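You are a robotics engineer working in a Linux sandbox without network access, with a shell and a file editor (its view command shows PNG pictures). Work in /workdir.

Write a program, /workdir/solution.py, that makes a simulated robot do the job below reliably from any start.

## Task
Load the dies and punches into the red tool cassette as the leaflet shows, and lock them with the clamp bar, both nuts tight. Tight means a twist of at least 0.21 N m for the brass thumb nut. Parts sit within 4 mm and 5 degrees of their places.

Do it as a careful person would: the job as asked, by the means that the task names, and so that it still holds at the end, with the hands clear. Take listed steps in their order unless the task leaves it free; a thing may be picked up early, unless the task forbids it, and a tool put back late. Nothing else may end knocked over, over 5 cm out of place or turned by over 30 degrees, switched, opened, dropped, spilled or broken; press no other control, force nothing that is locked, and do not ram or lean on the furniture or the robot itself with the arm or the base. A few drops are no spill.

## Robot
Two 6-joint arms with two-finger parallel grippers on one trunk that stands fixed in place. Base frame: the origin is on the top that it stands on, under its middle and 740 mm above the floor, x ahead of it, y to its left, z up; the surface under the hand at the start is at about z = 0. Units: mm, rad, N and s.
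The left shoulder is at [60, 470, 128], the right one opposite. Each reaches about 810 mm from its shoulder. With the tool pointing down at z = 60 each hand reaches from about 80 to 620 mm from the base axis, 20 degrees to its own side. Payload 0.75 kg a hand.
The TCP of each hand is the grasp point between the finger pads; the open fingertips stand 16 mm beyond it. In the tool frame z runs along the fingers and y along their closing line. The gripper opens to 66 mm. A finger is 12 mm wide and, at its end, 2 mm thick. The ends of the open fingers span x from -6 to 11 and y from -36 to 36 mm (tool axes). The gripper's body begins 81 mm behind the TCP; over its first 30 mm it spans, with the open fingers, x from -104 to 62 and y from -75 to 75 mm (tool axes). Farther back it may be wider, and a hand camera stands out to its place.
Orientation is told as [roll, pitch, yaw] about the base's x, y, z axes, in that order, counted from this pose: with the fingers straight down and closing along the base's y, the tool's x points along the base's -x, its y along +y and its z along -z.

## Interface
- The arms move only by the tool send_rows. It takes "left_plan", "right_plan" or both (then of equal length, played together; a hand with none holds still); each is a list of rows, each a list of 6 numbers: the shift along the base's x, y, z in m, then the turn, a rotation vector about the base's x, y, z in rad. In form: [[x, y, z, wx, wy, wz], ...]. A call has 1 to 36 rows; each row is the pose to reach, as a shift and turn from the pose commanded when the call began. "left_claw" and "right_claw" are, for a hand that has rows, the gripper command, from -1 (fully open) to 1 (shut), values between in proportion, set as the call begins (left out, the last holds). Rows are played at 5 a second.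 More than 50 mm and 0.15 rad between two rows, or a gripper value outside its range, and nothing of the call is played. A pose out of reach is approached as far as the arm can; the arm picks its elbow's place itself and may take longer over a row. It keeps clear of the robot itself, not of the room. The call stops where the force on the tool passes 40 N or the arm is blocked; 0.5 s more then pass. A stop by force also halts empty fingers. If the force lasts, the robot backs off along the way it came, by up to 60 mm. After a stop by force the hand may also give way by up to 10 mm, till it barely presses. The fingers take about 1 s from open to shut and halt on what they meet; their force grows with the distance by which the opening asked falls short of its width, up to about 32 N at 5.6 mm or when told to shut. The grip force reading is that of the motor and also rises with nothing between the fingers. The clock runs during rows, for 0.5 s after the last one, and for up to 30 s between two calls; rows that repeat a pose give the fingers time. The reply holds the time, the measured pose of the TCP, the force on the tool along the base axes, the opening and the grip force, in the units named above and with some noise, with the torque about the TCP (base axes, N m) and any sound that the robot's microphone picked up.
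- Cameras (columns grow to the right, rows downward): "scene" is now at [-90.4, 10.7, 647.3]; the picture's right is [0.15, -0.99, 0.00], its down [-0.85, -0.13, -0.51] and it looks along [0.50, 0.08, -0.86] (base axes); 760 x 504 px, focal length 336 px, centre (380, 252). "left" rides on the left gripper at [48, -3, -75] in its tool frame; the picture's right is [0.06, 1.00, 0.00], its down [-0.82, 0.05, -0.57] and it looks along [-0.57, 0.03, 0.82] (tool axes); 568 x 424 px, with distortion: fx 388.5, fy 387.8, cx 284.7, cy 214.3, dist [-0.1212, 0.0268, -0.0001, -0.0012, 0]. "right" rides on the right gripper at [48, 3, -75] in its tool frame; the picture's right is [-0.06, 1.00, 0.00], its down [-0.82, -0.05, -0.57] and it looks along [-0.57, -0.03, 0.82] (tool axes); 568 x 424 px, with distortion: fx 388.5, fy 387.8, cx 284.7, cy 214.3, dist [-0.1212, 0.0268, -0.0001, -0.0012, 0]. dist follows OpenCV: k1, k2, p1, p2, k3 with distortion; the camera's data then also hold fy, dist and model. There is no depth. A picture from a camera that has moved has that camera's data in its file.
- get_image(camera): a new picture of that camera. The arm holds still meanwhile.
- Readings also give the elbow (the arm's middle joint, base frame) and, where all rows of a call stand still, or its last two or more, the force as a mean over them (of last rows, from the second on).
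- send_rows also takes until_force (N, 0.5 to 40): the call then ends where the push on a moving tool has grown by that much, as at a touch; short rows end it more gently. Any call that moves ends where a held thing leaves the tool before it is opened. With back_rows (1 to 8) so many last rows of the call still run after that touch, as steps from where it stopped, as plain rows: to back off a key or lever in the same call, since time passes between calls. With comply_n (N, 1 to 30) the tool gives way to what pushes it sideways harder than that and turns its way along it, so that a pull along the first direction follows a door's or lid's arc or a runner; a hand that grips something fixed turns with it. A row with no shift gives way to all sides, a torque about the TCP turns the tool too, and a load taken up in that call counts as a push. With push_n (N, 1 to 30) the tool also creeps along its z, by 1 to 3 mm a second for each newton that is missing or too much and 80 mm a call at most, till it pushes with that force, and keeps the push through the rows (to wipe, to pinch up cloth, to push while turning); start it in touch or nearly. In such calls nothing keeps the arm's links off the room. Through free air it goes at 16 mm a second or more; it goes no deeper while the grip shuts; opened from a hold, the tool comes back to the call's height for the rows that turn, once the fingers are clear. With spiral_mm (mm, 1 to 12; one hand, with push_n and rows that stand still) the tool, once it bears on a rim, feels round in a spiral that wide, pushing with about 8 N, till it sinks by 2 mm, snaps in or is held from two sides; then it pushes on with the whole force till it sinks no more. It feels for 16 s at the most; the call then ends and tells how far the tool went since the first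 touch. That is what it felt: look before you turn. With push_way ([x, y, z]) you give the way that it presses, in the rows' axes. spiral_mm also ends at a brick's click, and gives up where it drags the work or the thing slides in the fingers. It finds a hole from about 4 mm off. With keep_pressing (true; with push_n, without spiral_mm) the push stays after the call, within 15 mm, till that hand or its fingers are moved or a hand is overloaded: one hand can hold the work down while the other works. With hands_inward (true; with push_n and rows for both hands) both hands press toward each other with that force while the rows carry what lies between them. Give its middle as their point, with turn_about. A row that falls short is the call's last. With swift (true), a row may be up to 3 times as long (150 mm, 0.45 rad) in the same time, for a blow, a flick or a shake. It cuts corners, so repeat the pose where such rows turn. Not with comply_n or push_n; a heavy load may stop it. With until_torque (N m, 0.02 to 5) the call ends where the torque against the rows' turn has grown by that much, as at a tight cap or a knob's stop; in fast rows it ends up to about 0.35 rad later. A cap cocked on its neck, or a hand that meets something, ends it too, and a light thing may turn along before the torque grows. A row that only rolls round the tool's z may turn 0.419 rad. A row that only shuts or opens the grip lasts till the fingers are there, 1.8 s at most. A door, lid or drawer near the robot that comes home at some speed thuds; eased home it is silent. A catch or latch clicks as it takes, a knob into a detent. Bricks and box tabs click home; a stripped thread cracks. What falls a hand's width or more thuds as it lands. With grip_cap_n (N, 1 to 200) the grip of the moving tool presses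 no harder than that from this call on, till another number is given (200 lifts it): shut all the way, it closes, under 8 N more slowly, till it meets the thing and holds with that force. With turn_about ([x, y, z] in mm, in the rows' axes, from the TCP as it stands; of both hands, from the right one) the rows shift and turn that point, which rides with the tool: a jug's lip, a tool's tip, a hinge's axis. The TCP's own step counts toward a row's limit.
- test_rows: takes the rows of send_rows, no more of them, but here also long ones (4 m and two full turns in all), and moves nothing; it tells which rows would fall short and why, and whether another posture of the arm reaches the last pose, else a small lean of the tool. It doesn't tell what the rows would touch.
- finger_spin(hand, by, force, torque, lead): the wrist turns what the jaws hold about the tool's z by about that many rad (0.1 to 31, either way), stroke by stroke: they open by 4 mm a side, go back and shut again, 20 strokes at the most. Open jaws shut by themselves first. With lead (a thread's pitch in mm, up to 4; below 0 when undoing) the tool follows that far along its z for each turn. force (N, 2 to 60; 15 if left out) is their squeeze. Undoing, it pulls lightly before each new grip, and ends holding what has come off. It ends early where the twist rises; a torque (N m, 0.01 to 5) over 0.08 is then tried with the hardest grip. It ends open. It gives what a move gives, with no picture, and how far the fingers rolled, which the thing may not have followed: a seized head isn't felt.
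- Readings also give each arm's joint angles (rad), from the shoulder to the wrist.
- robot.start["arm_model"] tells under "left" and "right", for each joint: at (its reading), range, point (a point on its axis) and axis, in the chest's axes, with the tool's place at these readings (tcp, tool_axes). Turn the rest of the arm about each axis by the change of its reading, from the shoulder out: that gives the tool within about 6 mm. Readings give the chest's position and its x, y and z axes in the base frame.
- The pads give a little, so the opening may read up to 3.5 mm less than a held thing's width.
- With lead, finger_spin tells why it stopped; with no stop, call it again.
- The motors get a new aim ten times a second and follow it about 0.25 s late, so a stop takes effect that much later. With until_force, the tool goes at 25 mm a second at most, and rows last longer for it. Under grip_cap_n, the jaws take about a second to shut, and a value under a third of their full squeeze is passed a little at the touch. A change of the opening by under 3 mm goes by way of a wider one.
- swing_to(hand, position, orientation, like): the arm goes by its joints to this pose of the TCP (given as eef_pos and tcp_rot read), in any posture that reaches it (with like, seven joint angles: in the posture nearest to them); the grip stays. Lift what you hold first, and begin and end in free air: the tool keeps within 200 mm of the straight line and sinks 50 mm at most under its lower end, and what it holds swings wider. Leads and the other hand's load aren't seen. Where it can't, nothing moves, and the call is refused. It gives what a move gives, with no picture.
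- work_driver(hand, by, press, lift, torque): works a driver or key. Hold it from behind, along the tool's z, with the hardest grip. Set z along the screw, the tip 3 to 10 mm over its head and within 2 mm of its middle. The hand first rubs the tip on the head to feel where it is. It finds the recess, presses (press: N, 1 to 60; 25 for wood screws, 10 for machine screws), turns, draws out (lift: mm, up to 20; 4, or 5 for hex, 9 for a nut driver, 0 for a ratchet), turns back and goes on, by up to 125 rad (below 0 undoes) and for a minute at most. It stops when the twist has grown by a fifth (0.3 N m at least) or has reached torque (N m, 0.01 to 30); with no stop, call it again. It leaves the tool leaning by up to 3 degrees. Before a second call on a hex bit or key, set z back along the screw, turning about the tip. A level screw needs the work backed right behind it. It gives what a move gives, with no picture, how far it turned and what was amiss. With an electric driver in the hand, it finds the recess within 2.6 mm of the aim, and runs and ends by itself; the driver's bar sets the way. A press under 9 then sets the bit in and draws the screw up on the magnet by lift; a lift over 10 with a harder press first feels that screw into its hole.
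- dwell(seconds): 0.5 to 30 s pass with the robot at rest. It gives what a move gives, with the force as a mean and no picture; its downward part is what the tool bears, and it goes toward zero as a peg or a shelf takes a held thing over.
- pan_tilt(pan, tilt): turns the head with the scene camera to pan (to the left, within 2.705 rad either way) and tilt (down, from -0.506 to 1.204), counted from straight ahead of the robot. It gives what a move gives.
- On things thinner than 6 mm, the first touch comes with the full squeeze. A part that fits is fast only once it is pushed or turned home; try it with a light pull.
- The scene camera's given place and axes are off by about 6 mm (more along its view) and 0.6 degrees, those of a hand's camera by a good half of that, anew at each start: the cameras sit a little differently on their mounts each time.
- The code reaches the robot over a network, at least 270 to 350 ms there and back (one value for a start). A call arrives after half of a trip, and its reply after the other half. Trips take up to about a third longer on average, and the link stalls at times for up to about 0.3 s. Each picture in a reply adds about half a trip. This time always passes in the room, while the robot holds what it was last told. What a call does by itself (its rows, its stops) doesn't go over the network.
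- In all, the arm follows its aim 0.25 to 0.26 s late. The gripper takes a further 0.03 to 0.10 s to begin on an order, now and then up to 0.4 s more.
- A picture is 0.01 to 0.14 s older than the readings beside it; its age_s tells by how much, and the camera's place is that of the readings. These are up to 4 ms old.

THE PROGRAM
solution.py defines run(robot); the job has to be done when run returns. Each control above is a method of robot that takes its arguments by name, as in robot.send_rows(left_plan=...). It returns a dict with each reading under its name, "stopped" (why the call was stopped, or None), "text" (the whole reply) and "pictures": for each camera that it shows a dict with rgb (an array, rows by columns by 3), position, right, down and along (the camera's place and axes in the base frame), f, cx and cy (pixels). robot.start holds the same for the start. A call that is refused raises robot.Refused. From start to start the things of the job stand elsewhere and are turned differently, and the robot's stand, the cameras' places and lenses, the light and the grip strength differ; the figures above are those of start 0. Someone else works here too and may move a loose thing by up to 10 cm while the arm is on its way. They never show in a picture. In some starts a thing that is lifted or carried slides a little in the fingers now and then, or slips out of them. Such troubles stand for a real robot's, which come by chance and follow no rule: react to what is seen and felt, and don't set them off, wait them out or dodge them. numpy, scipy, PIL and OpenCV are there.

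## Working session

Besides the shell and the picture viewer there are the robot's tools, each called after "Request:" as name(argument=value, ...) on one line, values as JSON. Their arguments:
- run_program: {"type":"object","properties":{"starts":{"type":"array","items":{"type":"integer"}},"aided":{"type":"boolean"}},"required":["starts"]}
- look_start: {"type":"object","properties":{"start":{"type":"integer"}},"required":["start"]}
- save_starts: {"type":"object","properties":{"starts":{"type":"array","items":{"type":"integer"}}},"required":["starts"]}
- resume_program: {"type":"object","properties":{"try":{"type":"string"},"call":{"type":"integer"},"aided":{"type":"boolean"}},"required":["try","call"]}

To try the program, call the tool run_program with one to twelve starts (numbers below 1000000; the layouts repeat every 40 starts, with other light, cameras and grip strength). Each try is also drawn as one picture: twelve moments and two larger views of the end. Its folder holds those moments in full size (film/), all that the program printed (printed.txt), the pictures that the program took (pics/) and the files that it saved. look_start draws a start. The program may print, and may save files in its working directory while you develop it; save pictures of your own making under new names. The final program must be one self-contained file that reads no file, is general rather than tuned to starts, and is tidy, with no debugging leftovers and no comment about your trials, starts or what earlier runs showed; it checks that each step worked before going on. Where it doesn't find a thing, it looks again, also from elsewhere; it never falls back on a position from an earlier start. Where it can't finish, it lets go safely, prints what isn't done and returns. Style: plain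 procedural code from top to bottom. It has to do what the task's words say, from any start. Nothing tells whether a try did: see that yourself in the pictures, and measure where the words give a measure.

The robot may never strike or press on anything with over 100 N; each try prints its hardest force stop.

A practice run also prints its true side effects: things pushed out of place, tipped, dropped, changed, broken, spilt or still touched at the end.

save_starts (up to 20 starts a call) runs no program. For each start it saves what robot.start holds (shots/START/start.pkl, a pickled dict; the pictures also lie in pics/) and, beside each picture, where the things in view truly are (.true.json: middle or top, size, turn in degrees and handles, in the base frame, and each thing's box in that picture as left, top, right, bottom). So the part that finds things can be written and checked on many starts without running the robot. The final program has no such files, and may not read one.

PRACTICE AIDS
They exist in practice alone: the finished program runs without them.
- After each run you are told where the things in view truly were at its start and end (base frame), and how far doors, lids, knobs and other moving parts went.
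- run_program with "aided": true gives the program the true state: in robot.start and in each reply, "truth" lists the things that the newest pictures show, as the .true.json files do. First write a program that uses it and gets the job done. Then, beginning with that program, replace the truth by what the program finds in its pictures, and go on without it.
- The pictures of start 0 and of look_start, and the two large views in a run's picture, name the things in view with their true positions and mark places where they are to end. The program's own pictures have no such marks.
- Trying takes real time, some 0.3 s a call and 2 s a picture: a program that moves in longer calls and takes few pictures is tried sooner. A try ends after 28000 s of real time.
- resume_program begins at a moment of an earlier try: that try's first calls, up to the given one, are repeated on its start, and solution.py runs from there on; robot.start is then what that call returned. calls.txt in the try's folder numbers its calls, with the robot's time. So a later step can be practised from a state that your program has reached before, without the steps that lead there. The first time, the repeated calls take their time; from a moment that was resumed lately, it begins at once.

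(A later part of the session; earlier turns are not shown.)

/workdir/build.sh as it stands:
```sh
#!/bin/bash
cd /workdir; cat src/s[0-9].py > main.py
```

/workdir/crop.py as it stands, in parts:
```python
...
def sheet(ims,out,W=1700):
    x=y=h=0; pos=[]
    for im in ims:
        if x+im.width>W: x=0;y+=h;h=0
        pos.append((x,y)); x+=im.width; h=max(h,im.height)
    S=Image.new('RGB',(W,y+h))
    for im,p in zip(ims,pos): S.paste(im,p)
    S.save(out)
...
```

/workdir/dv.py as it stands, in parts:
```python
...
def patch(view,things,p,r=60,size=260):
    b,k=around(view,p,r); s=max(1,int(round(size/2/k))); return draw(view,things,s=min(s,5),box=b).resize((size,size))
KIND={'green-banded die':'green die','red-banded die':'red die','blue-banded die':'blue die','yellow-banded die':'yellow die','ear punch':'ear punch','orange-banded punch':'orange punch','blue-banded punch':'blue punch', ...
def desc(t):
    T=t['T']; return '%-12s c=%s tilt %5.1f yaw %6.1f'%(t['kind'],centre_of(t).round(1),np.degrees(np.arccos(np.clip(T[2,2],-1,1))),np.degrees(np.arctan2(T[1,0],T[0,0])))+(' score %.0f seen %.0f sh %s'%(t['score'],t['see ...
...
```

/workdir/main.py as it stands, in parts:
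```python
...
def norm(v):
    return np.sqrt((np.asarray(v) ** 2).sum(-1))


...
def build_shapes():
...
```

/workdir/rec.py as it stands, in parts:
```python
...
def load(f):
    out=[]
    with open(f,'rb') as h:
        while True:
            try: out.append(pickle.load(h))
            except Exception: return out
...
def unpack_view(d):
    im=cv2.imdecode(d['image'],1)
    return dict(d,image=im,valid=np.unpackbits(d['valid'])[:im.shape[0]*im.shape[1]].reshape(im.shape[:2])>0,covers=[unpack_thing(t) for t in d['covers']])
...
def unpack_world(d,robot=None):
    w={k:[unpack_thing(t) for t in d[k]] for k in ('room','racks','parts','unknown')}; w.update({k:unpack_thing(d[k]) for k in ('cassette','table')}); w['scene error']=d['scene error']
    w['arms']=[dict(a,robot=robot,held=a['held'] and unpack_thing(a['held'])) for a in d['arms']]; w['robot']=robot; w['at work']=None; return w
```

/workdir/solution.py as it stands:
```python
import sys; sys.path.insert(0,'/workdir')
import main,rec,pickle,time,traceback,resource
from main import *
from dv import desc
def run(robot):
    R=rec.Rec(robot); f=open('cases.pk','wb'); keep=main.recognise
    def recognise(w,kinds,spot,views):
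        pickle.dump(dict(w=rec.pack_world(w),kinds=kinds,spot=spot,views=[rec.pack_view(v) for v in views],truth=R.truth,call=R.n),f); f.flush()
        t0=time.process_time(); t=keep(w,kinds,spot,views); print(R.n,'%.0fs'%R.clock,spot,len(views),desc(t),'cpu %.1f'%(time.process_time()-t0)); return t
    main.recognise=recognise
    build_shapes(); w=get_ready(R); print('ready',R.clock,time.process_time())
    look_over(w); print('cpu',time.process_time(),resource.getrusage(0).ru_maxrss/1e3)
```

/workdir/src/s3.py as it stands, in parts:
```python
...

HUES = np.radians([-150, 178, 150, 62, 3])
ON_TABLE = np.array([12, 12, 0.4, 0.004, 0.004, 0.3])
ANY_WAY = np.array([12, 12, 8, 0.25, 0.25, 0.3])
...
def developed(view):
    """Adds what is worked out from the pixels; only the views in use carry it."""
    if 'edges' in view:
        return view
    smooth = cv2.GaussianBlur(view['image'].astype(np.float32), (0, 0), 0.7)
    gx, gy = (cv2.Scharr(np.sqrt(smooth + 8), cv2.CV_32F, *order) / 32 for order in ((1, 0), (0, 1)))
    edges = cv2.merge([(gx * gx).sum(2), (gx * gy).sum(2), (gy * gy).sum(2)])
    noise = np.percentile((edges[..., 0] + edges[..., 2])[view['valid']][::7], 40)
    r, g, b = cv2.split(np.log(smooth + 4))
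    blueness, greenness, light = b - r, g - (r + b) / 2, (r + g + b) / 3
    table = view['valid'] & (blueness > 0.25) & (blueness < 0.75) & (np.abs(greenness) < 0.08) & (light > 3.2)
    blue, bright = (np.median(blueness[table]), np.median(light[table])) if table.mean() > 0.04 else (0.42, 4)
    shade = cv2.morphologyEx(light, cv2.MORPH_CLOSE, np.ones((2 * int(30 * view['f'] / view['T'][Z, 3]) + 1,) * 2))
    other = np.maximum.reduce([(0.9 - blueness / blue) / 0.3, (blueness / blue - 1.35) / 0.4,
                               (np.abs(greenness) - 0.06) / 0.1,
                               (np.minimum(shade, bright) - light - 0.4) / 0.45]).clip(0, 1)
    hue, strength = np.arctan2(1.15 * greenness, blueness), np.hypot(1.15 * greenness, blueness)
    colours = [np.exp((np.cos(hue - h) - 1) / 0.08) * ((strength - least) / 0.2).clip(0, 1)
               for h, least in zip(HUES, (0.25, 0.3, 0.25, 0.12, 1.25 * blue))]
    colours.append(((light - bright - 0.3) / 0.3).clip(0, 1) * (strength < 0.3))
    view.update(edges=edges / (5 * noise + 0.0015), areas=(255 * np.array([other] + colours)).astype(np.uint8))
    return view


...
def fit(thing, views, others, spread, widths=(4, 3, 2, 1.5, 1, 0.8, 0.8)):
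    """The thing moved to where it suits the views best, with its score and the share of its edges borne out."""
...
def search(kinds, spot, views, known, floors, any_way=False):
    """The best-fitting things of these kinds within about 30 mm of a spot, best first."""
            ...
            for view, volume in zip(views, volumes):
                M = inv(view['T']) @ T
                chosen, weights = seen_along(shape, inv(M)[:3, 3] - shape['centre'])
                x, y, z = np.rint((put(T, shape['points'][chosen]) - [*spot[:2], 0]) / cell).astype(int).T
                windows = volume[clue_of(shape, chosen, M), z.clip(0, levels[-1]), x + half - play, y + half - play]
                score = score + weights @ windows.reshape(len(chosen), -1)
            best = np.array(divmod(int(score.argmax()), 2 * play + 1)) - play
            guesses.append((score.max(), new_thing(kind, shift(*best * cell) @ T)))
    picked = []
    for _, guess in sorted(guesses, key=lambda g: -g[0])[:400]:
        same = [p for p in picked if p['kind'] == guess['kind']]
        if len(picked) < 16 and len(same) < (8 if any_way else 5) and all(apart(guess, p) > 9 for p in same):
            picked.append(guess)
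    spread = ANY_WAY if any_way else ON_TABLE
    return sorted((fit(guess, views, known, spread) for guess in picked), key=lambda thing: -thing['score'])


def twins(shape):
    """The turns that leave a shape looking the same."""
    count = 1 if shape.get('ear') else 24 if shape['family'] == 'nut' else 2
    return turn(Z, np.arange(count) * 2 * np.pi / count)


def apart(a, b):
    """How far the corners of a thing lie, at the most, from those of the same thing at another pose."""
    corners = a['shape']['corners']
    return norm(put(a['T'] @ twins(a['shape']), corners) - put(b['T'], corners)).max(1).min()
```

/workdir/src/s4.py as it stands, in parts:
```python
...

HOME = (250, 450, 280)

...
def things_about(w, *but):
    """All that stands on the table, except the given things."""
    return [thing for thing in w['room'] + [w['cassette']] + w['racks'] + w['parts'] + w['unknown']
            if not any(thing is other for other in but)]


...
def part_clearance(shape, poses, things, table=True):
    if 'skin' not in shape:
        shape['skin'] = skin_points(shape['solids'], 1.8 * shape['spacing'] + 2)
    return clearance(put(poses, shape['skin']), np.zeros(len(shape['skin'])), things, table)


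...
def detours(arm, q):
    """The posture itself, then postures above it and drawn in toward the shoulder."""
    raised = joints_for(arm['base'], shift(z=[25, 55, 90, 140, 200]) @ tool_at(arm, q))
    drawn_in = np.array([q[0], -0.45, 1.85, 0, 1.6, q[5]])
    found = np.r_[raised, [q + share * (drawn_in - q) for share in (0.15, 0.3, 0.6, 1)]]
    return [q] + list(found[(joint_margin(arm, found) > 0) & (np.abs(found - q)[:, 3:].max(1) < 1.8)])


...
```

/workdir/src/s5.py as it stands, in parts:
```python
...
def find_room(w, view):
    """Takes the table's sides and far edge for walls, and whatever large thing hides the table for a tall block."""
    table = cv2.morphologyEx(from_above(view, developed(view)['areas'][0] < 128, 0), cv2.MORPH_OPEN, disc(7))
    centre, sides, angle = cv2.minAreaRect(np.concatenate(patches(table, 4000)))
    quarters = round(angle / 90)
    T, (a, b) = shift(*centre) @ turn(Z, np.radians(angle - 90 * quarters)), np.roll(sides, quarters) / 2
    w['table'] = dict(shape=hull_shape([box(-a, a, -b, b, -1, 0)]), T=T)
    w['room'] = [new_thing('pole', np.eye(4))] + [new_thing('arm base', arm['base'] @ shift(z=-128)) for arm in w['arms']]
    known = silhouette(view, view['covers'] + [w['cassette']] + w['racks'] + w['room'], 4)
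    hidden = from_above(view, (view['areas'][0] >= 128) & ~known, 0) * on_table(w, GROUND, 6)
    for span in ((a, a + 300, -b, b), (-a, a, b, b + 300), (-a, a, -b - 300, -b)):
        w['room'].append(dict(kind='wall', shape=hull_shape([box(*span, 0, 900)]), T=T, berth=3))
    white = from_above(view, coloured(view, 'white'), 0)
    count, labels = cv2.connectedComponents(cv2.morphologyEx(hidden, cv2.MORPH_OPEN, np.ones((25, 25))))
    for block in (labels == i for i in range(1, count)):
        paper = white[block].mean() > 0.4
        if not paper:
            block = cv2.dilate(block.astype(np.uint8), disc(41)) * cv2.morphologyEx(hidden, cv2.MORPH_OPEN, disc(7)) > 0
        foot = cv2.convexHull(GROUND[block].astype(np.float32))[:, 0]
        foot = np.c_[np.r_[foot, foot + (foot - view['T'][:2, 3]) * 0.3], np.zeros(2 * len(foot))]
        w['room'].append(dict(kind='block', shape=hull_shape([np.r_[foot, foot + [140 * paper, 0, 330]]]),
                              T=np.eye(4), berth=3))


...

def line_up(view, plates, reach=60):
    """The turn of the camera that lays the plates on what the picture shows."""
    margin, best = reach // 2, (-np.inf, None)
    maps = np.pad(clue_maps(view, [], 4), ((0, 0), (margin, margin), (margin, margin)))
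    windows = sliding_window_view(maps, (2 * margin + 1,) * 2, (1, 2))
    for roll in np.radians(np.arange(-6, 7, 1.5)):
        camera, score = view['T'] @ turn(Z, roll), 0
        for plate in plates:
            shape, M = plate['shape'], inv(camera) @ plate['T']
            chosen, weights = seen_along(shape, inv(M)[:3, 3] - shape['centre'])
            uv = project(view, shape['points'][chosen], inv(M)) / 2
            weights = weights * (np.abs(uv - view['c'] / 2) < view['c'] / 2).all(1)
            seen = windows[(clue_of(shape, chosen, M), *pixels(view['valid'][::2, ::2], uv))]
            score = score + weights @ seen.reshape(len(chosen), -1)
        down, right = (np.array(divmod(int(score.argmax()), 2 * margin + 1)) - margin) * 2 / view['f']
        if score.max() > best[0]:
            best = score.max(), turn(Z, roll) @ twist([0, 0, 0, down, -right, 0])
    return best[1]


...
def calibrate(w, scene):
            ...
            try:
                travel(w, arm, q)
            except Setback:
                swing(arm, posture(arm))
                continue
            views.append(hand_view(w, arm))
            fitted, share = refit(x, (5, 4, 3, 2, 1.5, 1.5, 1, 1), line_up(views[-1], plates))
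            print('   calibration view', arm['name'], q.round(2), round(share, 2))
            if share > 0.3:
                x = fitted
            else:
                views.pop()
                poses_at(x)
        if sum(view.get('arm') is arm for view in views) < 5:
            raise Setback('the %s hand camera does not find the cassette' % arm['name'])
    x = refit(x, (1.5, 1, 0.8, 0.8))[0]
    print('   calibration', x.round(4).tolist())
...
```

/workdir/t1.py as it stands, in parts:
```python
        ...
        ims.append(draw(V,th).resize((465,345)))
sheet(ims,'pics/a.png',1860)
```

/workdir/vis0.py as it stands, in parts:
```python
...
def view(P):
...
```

```bash
cd /workdir; python3 - <<'E'
s=open('src/s3.py').read()
a=s.index("    table = view['valid'] & (blueness");b=s.index("    view.update(edges=")
s=s[:a]+"""    table = view['valid'] & (np.abs(blueness - 0.43) < 0.26) & (np.abs(greenness) < 0.09) & (light > 3.2)
    blue, green, bright = ((np.median(layer[table]) for layer in (blueness, greenness, light))
                           if table.mean() > 0.04 else (0.43, 0, 4.1))
    blueness, greenness = blueness - blue, greenness - green
    shade = cv2.morphologyEx(light, cv2.MORPH_CLOSE, np.ones((2 * int(30 * view['f'] / view['T'][Z, 3]) + 1,) * 2))
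    other = np.maximum.reduce([(-blueness - 0.1) / 0.12, (blueness - 0.15) / 0.17, (np.abs(greenness) - 0.05) / 0.1,
                               (np.minimum(shade, bright) - light - 0.4) / 0.45]).clip(0, 1)
    hue, strength = np.arctan2(1.15 * greenness, blueness + 0.43), np.hypot(1.15 * greenness, blueness + 0.43)
    colours = [np.exp((np.cos(hue - h) - 1) / 0.08) * ((strength - least) / 0.25).clip(0, 1)
               for h, least in zip(HUES, (0.35, 0.45, 0.35, 0.15, 0.6))]
    colours.append(((light - bright - 0.3) / 0.3).clip(0, 1) * (strength < 0.3))
"""+s[b:]
s=s.replace("HUES = np.radians([-150, 178, 150, 62, 3])","HUES = np.radians([206, 188, 159, 69, 0])")
a=s.index("    picked = []\n    for _, guess");b=s.index("def twins")
s=s[:a]+"""    picked, most = [], 12 if any_way else 4
    for _, guess in sorted(guesses, key=lambda g: -g[0]):
        same = [p for p in picked if p['kind'] == guess['kind']]
        if ((not same or len(picked) < 3 * most and len(same) < most) and all(apart(guess, p) > 9 for p in same)
                and part_clearance(guess['shape'], guess['T'][None], known, False)[0] > -6):
            picked.append(guess)
    spread = ANY_WAY if any_way else ON_TABLE
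    return sorted((fit(guess, views, known, spread) for guess in picked), key=lambda thing: -thing['score'])


"""+s[b:]
open('src/s3.py','w').write(s)
s=open('src/s5.py').read()
s=s.replace("""    for span in ((a, a + 300, -b, b), (-a, a, b, b + 300), (-a, a, -b - 300, -b)):""","""    for span in ((a, a + 300, -b, b), (-a, a, b, b + 300)):""")
s=s.replace("Takes the table's sides and far edge for walls, and whatever large thing hides the table for a tall block.","Puts the walls at the table's far and left edges, and a tall block where something large hides the table.")
s=s.replace("def line_up(view, plates, reach=60):","def line_up(view, plates, reach=80):").replace("np.arange(-6, 7, 1.5)","np.arange(-9, 10, 1.5)")
s=s.replace("if share > 0.3:","if share > 0.45:")
open('src/s5.py','w').write(s)
s=open('src/s4.py').read()
s=s.replace("""    found = np.r_[raised, [q + share * (drawn_in - q) for share in (0.15, 0.3, 0.6, 1)]]
""","""    inward = np.array([-0.45 * arm['side'], -0.4, 1.85, 0, 1.6, q[5]])
    found = np.r_[raised, [q + share * (drawn_in - q) for share in (0.15, 0.3, 0.6, 1)], [inward]]
""").replace("HOME = (250, 450, 280)","HOME = (250, 435, 280)")
open('src/s4.py','w').write(s)
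E
./build.sh; cat > t4.py <<'E'
from dv import *
import rec,sys,collections
build_shapes()
ims=[]
for s,i in ((5,2),(7,1),(26,1),(49,1)):
    c=rec.load(f'runs/024_start{s}/cases.pk')[i]; w=rec.unpack_world(c['w']); V=[rec.unpack_view(v) for v in c['views']]; known=w['parts']+[w['cassette']]+w['racks']
    t=min(c['truth'],key=lambda t:norm(np.array(t['centre'])-c['spot'])); print(s,t['name'],t['centre'],t['tilt'],t['yaw'])
    for aw,kinds in ((False,c['kinds']),(True,['ear punch','blue punch','red die'])):
        if s==49 and aw: break
        t0=time.time(); F=search(kinds,c['spot'],V,known,[0],aw); print('  %.1fs'%(time.time()-t0))
        for f in F[:3]: print('    ',desc(f))
    ims+=[patch(v,[F[0]],c['spot'],70,280) for v in V]
sheet(ims,'pics/a.png',1700)
E
python3 t4.py
```

```text
5 blue-banded punch [309.0, -241.0, 26.0] 68 88.0
  6.0s
     ear punch    c=[ 311.3 -245.4   25.6] tilt  90.0 yaw  -23.2 score 93 seen 448 sh [0.21 0.94 0.  ]
     blue punch   c=[ 315.4 -245.1   12.5] tilt  89.9 yaw -146.2 score 52 seen 361 sh [0.16 0.97 0.11]
     red die      c=[ 315.6 -242.7    9.8] tilt  90.0 yaw   80.1 score 51 seen 314 sh [0.2  0.99 0.01]
  27.3s
     blue punch   c=[ 311.1 -240.    25.4] tilt  68.2 yaw  -91.6 score 227 seen 408 sh [0.6  0.99 0.97]
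     blue punch   c=[ 310.1 -239.9   24.6] tilt  71.0 yaw  -93.4 score 139 seen 439 sh [0.37 0.99 0.96]
     blue punch   c=[ 312.2 -240.4   26.2] tilt  67.2 yaw -111.1 score 125 seen 448 sh [0.34 1.   0.96]
7 ear punch [260.0, -154.0, 24.0] 101 -85.0
  5.9s
     ear punch    c=[ 263.2 -152.    14.3] tilt 101.9 yaw  -81.3 score 159 seen 646 sh [0.29 0.99 0.  ]
     ear punch    c=[ 261.5 -150.5   14.5] tilt 101.6 yaw  -84.9 score 144 seen 632 sh [0.27 0.98 0.  ]
     ear punch    c=[ 261.2 -140.9   14.5] tilt 101.8 yaw   98.6 score 138 seen 664 sh [0.27 0.96 0.  ]
  19.8s
     ear punch    c=[ 260.7 -151.5   23.8] tilt 100.4 yaw  -85.3 score 387 seen 663 sh [0.64 0.99 0.  ]
     ear punch    c=[ 259.7 -141.1   18.9] tilt 100.0 yaw   95.1 score 337 seen 673 sh [0.57 0.97 0.  ]
     ear punch    c=[ 259.6 -142.6   19.8] tilt  98.8 yaw   97.6 score 259 seen 640 sh [0.45 0.98 0.  ]
26 blue-banded punch [317.0, -138.0, 24.0] 74 170.0
  2.8s
     ear punch    c=[ 311.9 -147.3   14.1] tilt 101.8 yaw  168.7 score 72 seen 524 sh [0.17 0.93 0.  ]
     ear punch    c=[ 324.4 -147.5   13.9] tilt 102.1 yaw    0.4 score 61 seen 527 sh [0.17 0.91 0.  ]
     blue punch   c=[ 321.4 -146.9   13.5] tilt 102.0 yaw  159.4 score 57 seen 413 sh [0.18 0.99 0.27]
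  19.9s
     blue punch   c=[ 315.  -137.9   24.1] tilt  74.3 yaw  169.6 score 276 seen 449 sh [0.64 0.99 0.99]
     blue punch   c=[ 316.8 -138.2   24.5] tilt  74.4 yaw   -7.6 score 178 seen 445 sh [0.43 0.98 0.97]
     ear punch    c=[ 317.3 -138.4   24.3] tilt  74.1 yaw  167.4 score 174 seen 599 sh [0.35 0.89 0.  ]
49 brass thumb nut [369.0, 31.0, 9.0] 0 93.0
  2.8s
     nut          c=[372.9  24.4   8.7] tilt   0.0 yaw    0.7 score 81 seen 130 sh [0.69 0.   0.86]
     nut          c=[378.6  24.9   8.7] tilt 179.9 yaw   -0.5 score 17 seen 185 sh [0.27 0.   0.74]
     blue punch   c=[366.9  19.9  12.3] tilt  90.1 yaw -126.6 score 13 seen 255 sh [0.18 0.7  0.  ]
```

View /workdir/pics/a.png

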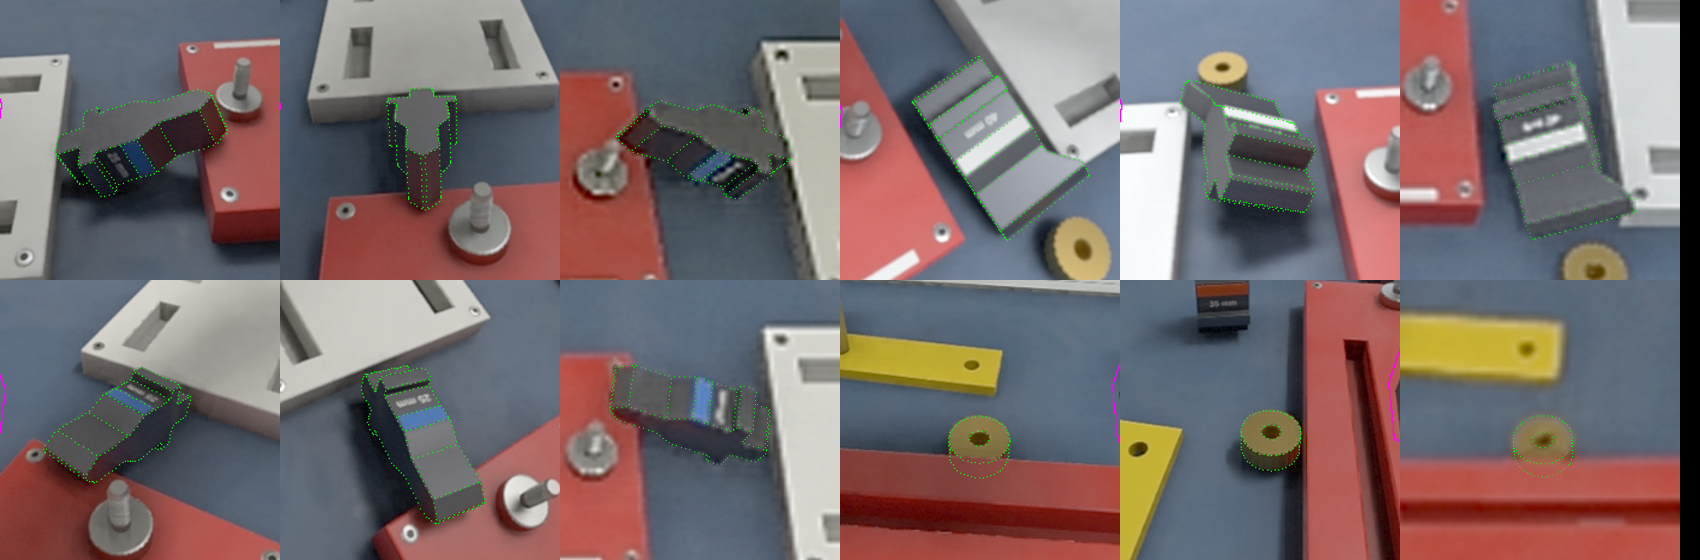

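```bash
cd /workdir; cat old/sol_nut.py; cat runs/020_start0/solution.py | tail -45; tail -22 runs/022_start0/printed.txt | cut -c1-200; grep -c . runs/020_start0/printed.txt; head -30 runs/020_start0/printed.txt | cut -c1-200
```

```text
import sys,time,pickle
sys.path.insert(0,'/workdir/src'); sys.path.insert(0,'/workdir')
from s1 import *
import dev2
np.set_printoptions(precision=1,suppress=True,linewidth=200)
def run(robot):
    a=new_arm(robot,'right',-1); c=dev2.CAL['right']; a['offsets']=np.radians(c[0]); a['base']=twist(np.array(c[1]))@a['base']
    last=[robot.start]; orig=robot.send_rows
    class R:
        def __getattr__(s,n):
            def f(**k): last[0]=getattr(robot,n)(**k); return last[0]
            return f
    a['robot']=R()
    def tw(): return -1000*change(tool_at(a,a['read']),tool_at(a,a['sent']))[5]
    def show(tag):
        o=last[0]; print(tag,o['clock'],tool(a)[:3,3],[(t['centre'][2],t['yaw']) for t in o['truth'] if 'nut' in t['name'] and t['centre'][0]<400],'q6 %.3f lag %.0f'%(a['read'][5],tw()),'tq',o['right_ft_torque'][2],o['right_opening'],o['right_grip_force'],[l[:120] for l in o['text'].split('\n') if not l.startswith(('clock','left','right','chest','head','stops'))])
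    def at(z,spin):
        q=joints_for(a['base'],shift(290.2,-88.2,z)@pointing(0,0)); q[5]=spin; return q
    def down(z,spin):
        grip(a,42); follow(a,np.array([at(zz,a['read'][5]) for zz in (72,80,100)])); swing(a,at(100,spin))
        follow(a,np.array([at(zz,spin) for zz in (90,82,76,72)])); follow(a,np.array([at(zz,spin) for zz in (68,z)])); settle(a,tool_at(a,at(z,spin))); grip(a,0); show('shut')
        a['way'][:]=0; a['way'][5]=1; follow(a,posture(a)[None],False)
    def undo():
        for j in range(3): send(a,a['sent']+np.outer([1,1],[0,0,0,0,0,-0.025])); show('  undo')
    show('s')
    take_readings(a,a['robot'].finger_spin(hand='right',by=2,torque=0.35,lead=1.25,force=30)); a['sent']=a['read']; show('spin')
    down(64,0); undo()
    for z in (64,60,57):
        down(z,0)
        for j in range(5): send(a,a['sent']+np.outer([.5,1],[0,0,0,0,0,0.12])); show('turn')
    down(60,0)
    try: send(a,a['sent']+np.outer(np.arange(1,9),[0,0,0,0,0,0.08]),until_torque=0.25)
    except Setback: pass
    show('ut')
    down(60,0); undo()
    grip(a,40); show('open')
import sys,time,pickle
sys.path.insert(0,'/workdir/src'); sys.path.insert(0,'/workdir')
from s1 import *
import dev2
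np.set_printoptions(precision=1,suppress=True,linewidth=200)
def run(robot):
    a=new_arm(robot,'right',-1); c=dev2.CAL['right']; a['offsets']=np.radians(c[0]); a['base']=twist(np.array(c[1]))@a['base']
    last=[robot.start]; orig=robot.send_rows
    class R:
        def __getattr__(s,n):
            def f(**k): last[0]=getattr(robot,n)(**k); return last[0]
            return f
    a['robot']=R()
    def tw(): return -1000*change(tool_at(a,a['read']),tool_at(a,a['sent']))[5]
    def show(tag):
        o=last[0]; print(tag,o['clock'],tool(a)[:3,3],[(t['centre'][2],t['yaw']) for t in o['truth'] if 'nut' in t['name'] and t['centre'][0]<400],'q6 %.3f lag %.0f'%(a['read'][5],tw()),'tq',o['right_ft_torque'][2],o['right_opening'],o['right_grip_force'],'x',1000*a['extra'],[l[:80] for l in o['text'].split('\n') if not l.startswith(('clock','left','right','chest','head','stops'))])
    def at(z,spin):
        q=joints_for(a['base'],shift(290.2,-88.2,z)@pointing(0,0)); q[5]=spin; return q
    show('s'); grip(a,40); show('open')
    follow(a,np.array([at(z,a['read'][5]) for z in (72,80,100,130)])); show('up'); swing(a,at(120,-2.6)); show('sync')
    for k in range(5):
        follow(a,np.array([at(88,s) for s in [posture(a)[5],-2.6]])); show('back')
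        follow(a,np.array([at(z,-2.6) for z in (82,76,72)])); show('down')
        follow(a,np.array([at(z,-2.6) for z in (68,65)])); show('down')
        settle(a,tool_at(a,at(65,-2.6))); show('fix')
        grip(a,0,12); show('shut')
        a['way'][:]=0; a['way'][5]=1; follow(a,posture(a)[None],False); show('relax')
        for j in range(5):
            s=a['sent'].copy(); send(a,s+np.outer([.33,.67,1,1],[0,0,0,0,0,1.])); show('turn')
            if tw()>20: break
        if tw()>20:
            for cap in (12,16,20,200):
                grip(a,0,cap); show('cap%d'%cap)
                for j in range(3): send(a,a['sent'][None]+[0,0,0,0,0,0.03]); show('  more')
            for j in range(3): send(a,a['sent'][None]+[0,0,0,0,0,0.05]); show('  more')
            break
        grip(a,40); show('open'); a['way'][5]=1
        follow(a,np.array([at(z,posture(a)[5]) for z in (72,80,88)])); show('up')
    grip(a,40); show('open')
turn 272.5 [290.6 -87.8  66.1] [(49.0, 48.0)] q6 0.328 lag 14 tq 0.08 28.7 31.7 []
turn 273.9 [290.6 -87.8  66.1] [(49.0, 48.0)] q6 0.443 lag 20 tq 0.32 28.5 32.1 []
turn 275.1 [290.1 -88.2  65.9] [(49.0, 48.0)] q6 0.543 lag 41 tq 0.52 28.5 31.8 []
shut 290.8 [289.7 -89.2  58.5] [(49.0, 48.0)] q6 -0.020 lag -1 tq -0.03 28.4 32.1 []
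turn 293.4 [288.8 -89.9  58.4] [(49.0, 48.0)] q6 0.071 lag 33 tq 0.41 28.6 32.0 []
turn 294.7 [288.  -90.3  58.3] [(49.0, 48.0)] q6 0.201 lag 27 tq 0.36 28.5 32.4 []
turn 296.2 [286.1 -90.9  58.4] [(49.0, 48.0)] q6 0.326 lag 25 tq 0.32 27.8 31.8 []
turn 297.5 [285.3 -91.3  58.1] [(49.0, 48.0)] q6 0.430 lag 37 tq 0.48 27.9 32.2 []
turn 298.8 [285.7 -90.2  57.9] [(49.0, 48.0)] q6 0.560 lag 27 tq 0.19 27.8 32.1 []
shut 313.8 [290.3 -88.5  57.2] [(49.0, 48.0)] q6 -0.013 lag 2 tq -0.04 28.5 32.1 []
turn 316.4 [289.7 -88.9  56.9] [(49.0, 48.0)] q6 0.074 lag 37 tq 0.56 28.8 32.2 []
turn 317.6 [288.2 -90.1  56.9] [(49.0, 48.0)] q6 0.210 lag 21 tq 0.32 28.7 31.8 []
turn 318.9 [286.8 -90.1  57. ] [(49.0, 48.0)] q6 0.334 lag 19 tq 0.15 28.4 31.8 []
turn 320.3 [288.4 -89.1  56.9] [(49.0, 48.0)] q6 0.448 lag 23 tq 0.23 28.4 31.5 []
turn 321.6 [288.5 -89.   56.9] [(49.0, 48.0)] q6 0.555 lag 35 tq 0.41 28.4 32.2 []
shut 331.2 [290.1 -88.4  57.8] [(49.0, 48.0)] q6 -0.013 lag 1 tq 0.04 28.3 31.9 []
ut 335.0 [287.5 -90.2  57.8] [(49.0, 48.0)] q6 0.232 lag -0 tq -0.09 28.3 32.2 ['stopped in row 4 (right hand): the torque grew by the amount asked; the commanded pose is now the measured one']
shut 344.3 [290.  -88.4  59.8] [(49.0, 48.0)] q6 -0.014 lag -0 tq 0.02 28.2 32.1 []
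  undo 346.9 [290.  -88.4  59.8] [(49.0, 48.0)] q6 -0.026 lag -10 tq -0.15 28.1 32.2 []
  undo 348.1 [290.1 -88.4  59.8] [(49.0, 49.0)] q6 -0.052 lag -10 tq -0.16 28.1 32.1 []
  undo 349.4 [290.  -88.4  59.8] [(49.0, 50.0)] q6 -0.078 lag -7 tq -0.11 28.1 32.6 []
open 350.7 [290.  -88.4  59.8] [(49.0, 50.0)] q6 -0.082 lag -4 tq -0.07 40.5 0.1 []
45
s 171.5 [287.6 -88.3  64.6] [(50.0, 160.0)] q6 -2.559 lag -0 tq -0.02 28.6 31.6 x [0. 0. 0. 0. 0. 0.] ['stopped in row 2 (right hand): the torque grew by the amount asked; the commande']
open 173.2 [287.6 -88.4  64.6] [(50.0, 161.0)] q6 -2.563 lag 4 tq -0.04 39.9 0.1 x [0. 0. 0. 0. 0. 0.] []
up 175.3 [292.3 -83.4 133.1] [(50.0, 161.0)] q6 -2.588 lag 0 tq -0.03 39.9 0.0 x [ 0.1 -5.7 19.3 -3.9  0.9  8.3] []
sync 176.4 [289.6 -88.6 119.7] [(50.0, 161.0)] q6 -2.612 lag -4 tq -0.02 39.9 0.1 x [0. 0. 0. 0. 0. 0.] []
back 177.9 [289.  -88.8  89.1] [(50.0, 161.0)] q6 -2.614 lag -9 tq -0.03 39.9 0.1 x [-1.1  5.1 -4.2 -1.1 -0.3 -2.7] []
down 179.6 [291.7 -88.3  72.6] [(50.0, 161.0)] q6 -2.623 lag 1 tq -0.03 39.9 0.1 x [ 2.5  5.7 -3.1 -2.6  1.4  4.3] []
down 181.1 [288.5 -87.5  64.7] [(50.0, 161.0)] q6 -2.612 lag 1 tq 0.02 39.9 0.0 x [-3.   7.8 -7.7  1.4  6.4  0.1] []
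fix 186.2 [289.1 -88.4  64.2] [(50.0, 161.0)] q6 -2.620 lag 4 tq 0.01 39.9 0.0 x [-2.4  3.1 -6.8 -1.4  4.   1. ] []
shut 188.4 [288.9 -88.7  64.4] [(50.0, 162.0)] q6 -2.616 lag 2 tq -0.04 28.8 9.7 x [-2.4  3.1 -6.8 -1.4  4.   1. ] []
relax 189.6 [288.9 -88.6  64.5] [(50.0, 162.0)] q6 -2.614 lag 4 tq 0.03 28.8 9.8 x [-2.4  3.1 -6.8 -1.4  4.   1. ] []
turn 191.3 [288.8 -87.1  64.8] [(50.0, 106.0)] q6 -1.620 lag 10 tq 0.03 28.8 9.3 x [-2.4  3.1 -6.8 -1.4  4.   1. ] []
turn 193.6 [290.1 -87.1  65.4] [(50.0, 48.0)] q6 -0.615 lag 4 tq -0.03 28.8 9.4 x [-2.4  3.1 -6.8 -1.4  4.   1. ] []
turn 195.2 [290.6 -87.7  66.2] [(50.0, -9.0)] q6 0.382 lag 9 tq 0.09 28.8 10.0 x [-2.4  3.1 -6.8 -1.4  4.   1. ] []
turn 197.0 [290.7 -88.2  66. ] [(50.0, -66.0)] q6 1.379 lag 10 tq 0.1 28.8 10.0 x [-2.4  3.1 -6.8 -1.4  4.   1. ] []
turn 198.7 [290.3 -88.4  65.8] [(49.0, -123.0)] q6 2.376 lag 13 tq 0.11 28.8 9.6 x [-2.4  3.1 -6.8 -1.4  4.   1. ] []
open 200.8 [290.4 -88.5  65.8] [(49.0, -124.0)] q6 2.380 lag 8 tq -0.05 39.7 0.1 x [-2.4  3.1 -6.8 -1.4  4.   1. ] []
up 202.5 [290.5 -88.3  86. ] [(49.0, -124.0)] q6 2.383 lag 2 tq 0.0 39.7 0.0 x [-2.3 -1.5 -6.7  0.1  5.4 -2.1] []
back 206.8 [290.5 -86.6  92. ] [(49.0, -124.0)] q6 -2.614 lag -8 tq 0.0 39.7 0.0 x [-2.2 -1.7  7.6 -3.3 -8.  -4.7] []
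down 208.5 [291.4 -88.4  72.1] [(49.0, -124.0)] q6 -2.622 lag -4 tq -0.09 39.7 0.0 x [-1.4 -1.4  7.4  0.9 -5.4  1.4] []
down 210.0 [290.4 -88.7  64.9] [(49.0, -124.0)] q6 -2.614 lag 3 tq 0.1 39.7 0.1 x [-1.8  1.2  2.6  4.  -0.2 -0.4] []
fix 210.0 [290.4 -88.7  64.9] [(49.0, -124.0)] q6 -2.614 lag 3 tq 0.1 39.7 0.1 x [-1.8  1.2  2.6  4.  -0.2 -0.4] []
shut 211.9 [289.5 -88.6  64.4] [(49.0, -123.0)] q6 -2.617 lag 1 tq 0.01 29.5 9.5 x [-1.8  1.2  2.6  4.  -0.2 -0.4] []
relax 213.2 [289.5 -88.6  64.4] [(49.0, -123.0)] q6 -2.618 lag 6 tq 0.08 29.5 10.1 x [-1.8  1.2  2.6  4.  -0.2 -0.4] []
turn 214.9 [289.6 -87.7  64.4] [(49.0, 179.0)] q6 -1.619 lag 5 tq 0.07 29.5 9.4 x [-1.8  1.2  2.6  4.  -0.2 -0.4] []
turn 216.6 [290.2 -87.3  64.3] [(49.0, 123.0)] q6 -0.623 lag 10 tq 0.07 29.5 9.6 x [-1.8  1.2  2.6  4.  -0.2 -0.4] []
turn 218.3 [290.1 -88.3  64.3] [(49.0, 68.0)] q6 0.375 lag 10 tq 0.09 29.5 10.1 x [-1.8  1.2  2.6  4.  -0.2 -0.4] []
turn 220.1 [285.7 -86.   64.2] [(49.0, 48.0)] q6 1.374 lag 15 tq 0.11 28.5 9.1 x [-1.8  1.2  2.6  4.  -0.2 -0.4] []
turn 222.2 [283.5 -74.1  66.7] [(49.0, 48.0)] q6 2.360 lag 37 tq 0.26 20.9 6.3 x [-1.8  1.2  2.6  4.  -0.2 -0.4] []
cap12 223.2 [284.6 -74.1  67. ] [(49.0, 48.0)] q6 2.361 lag 37 tq 0.32 18.1 8.3 x [-1.8  1.2  2.6  4.  -0.2 -0.4] []
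  more 224.3 [286.2 -73.7  67.5] [(49.0, 48.0)] q6 2.391 lag 37 tq 0.41 15.7 8.3 x [-1.8  1.2  2.6  4.  -0.2 -0.4] []
```

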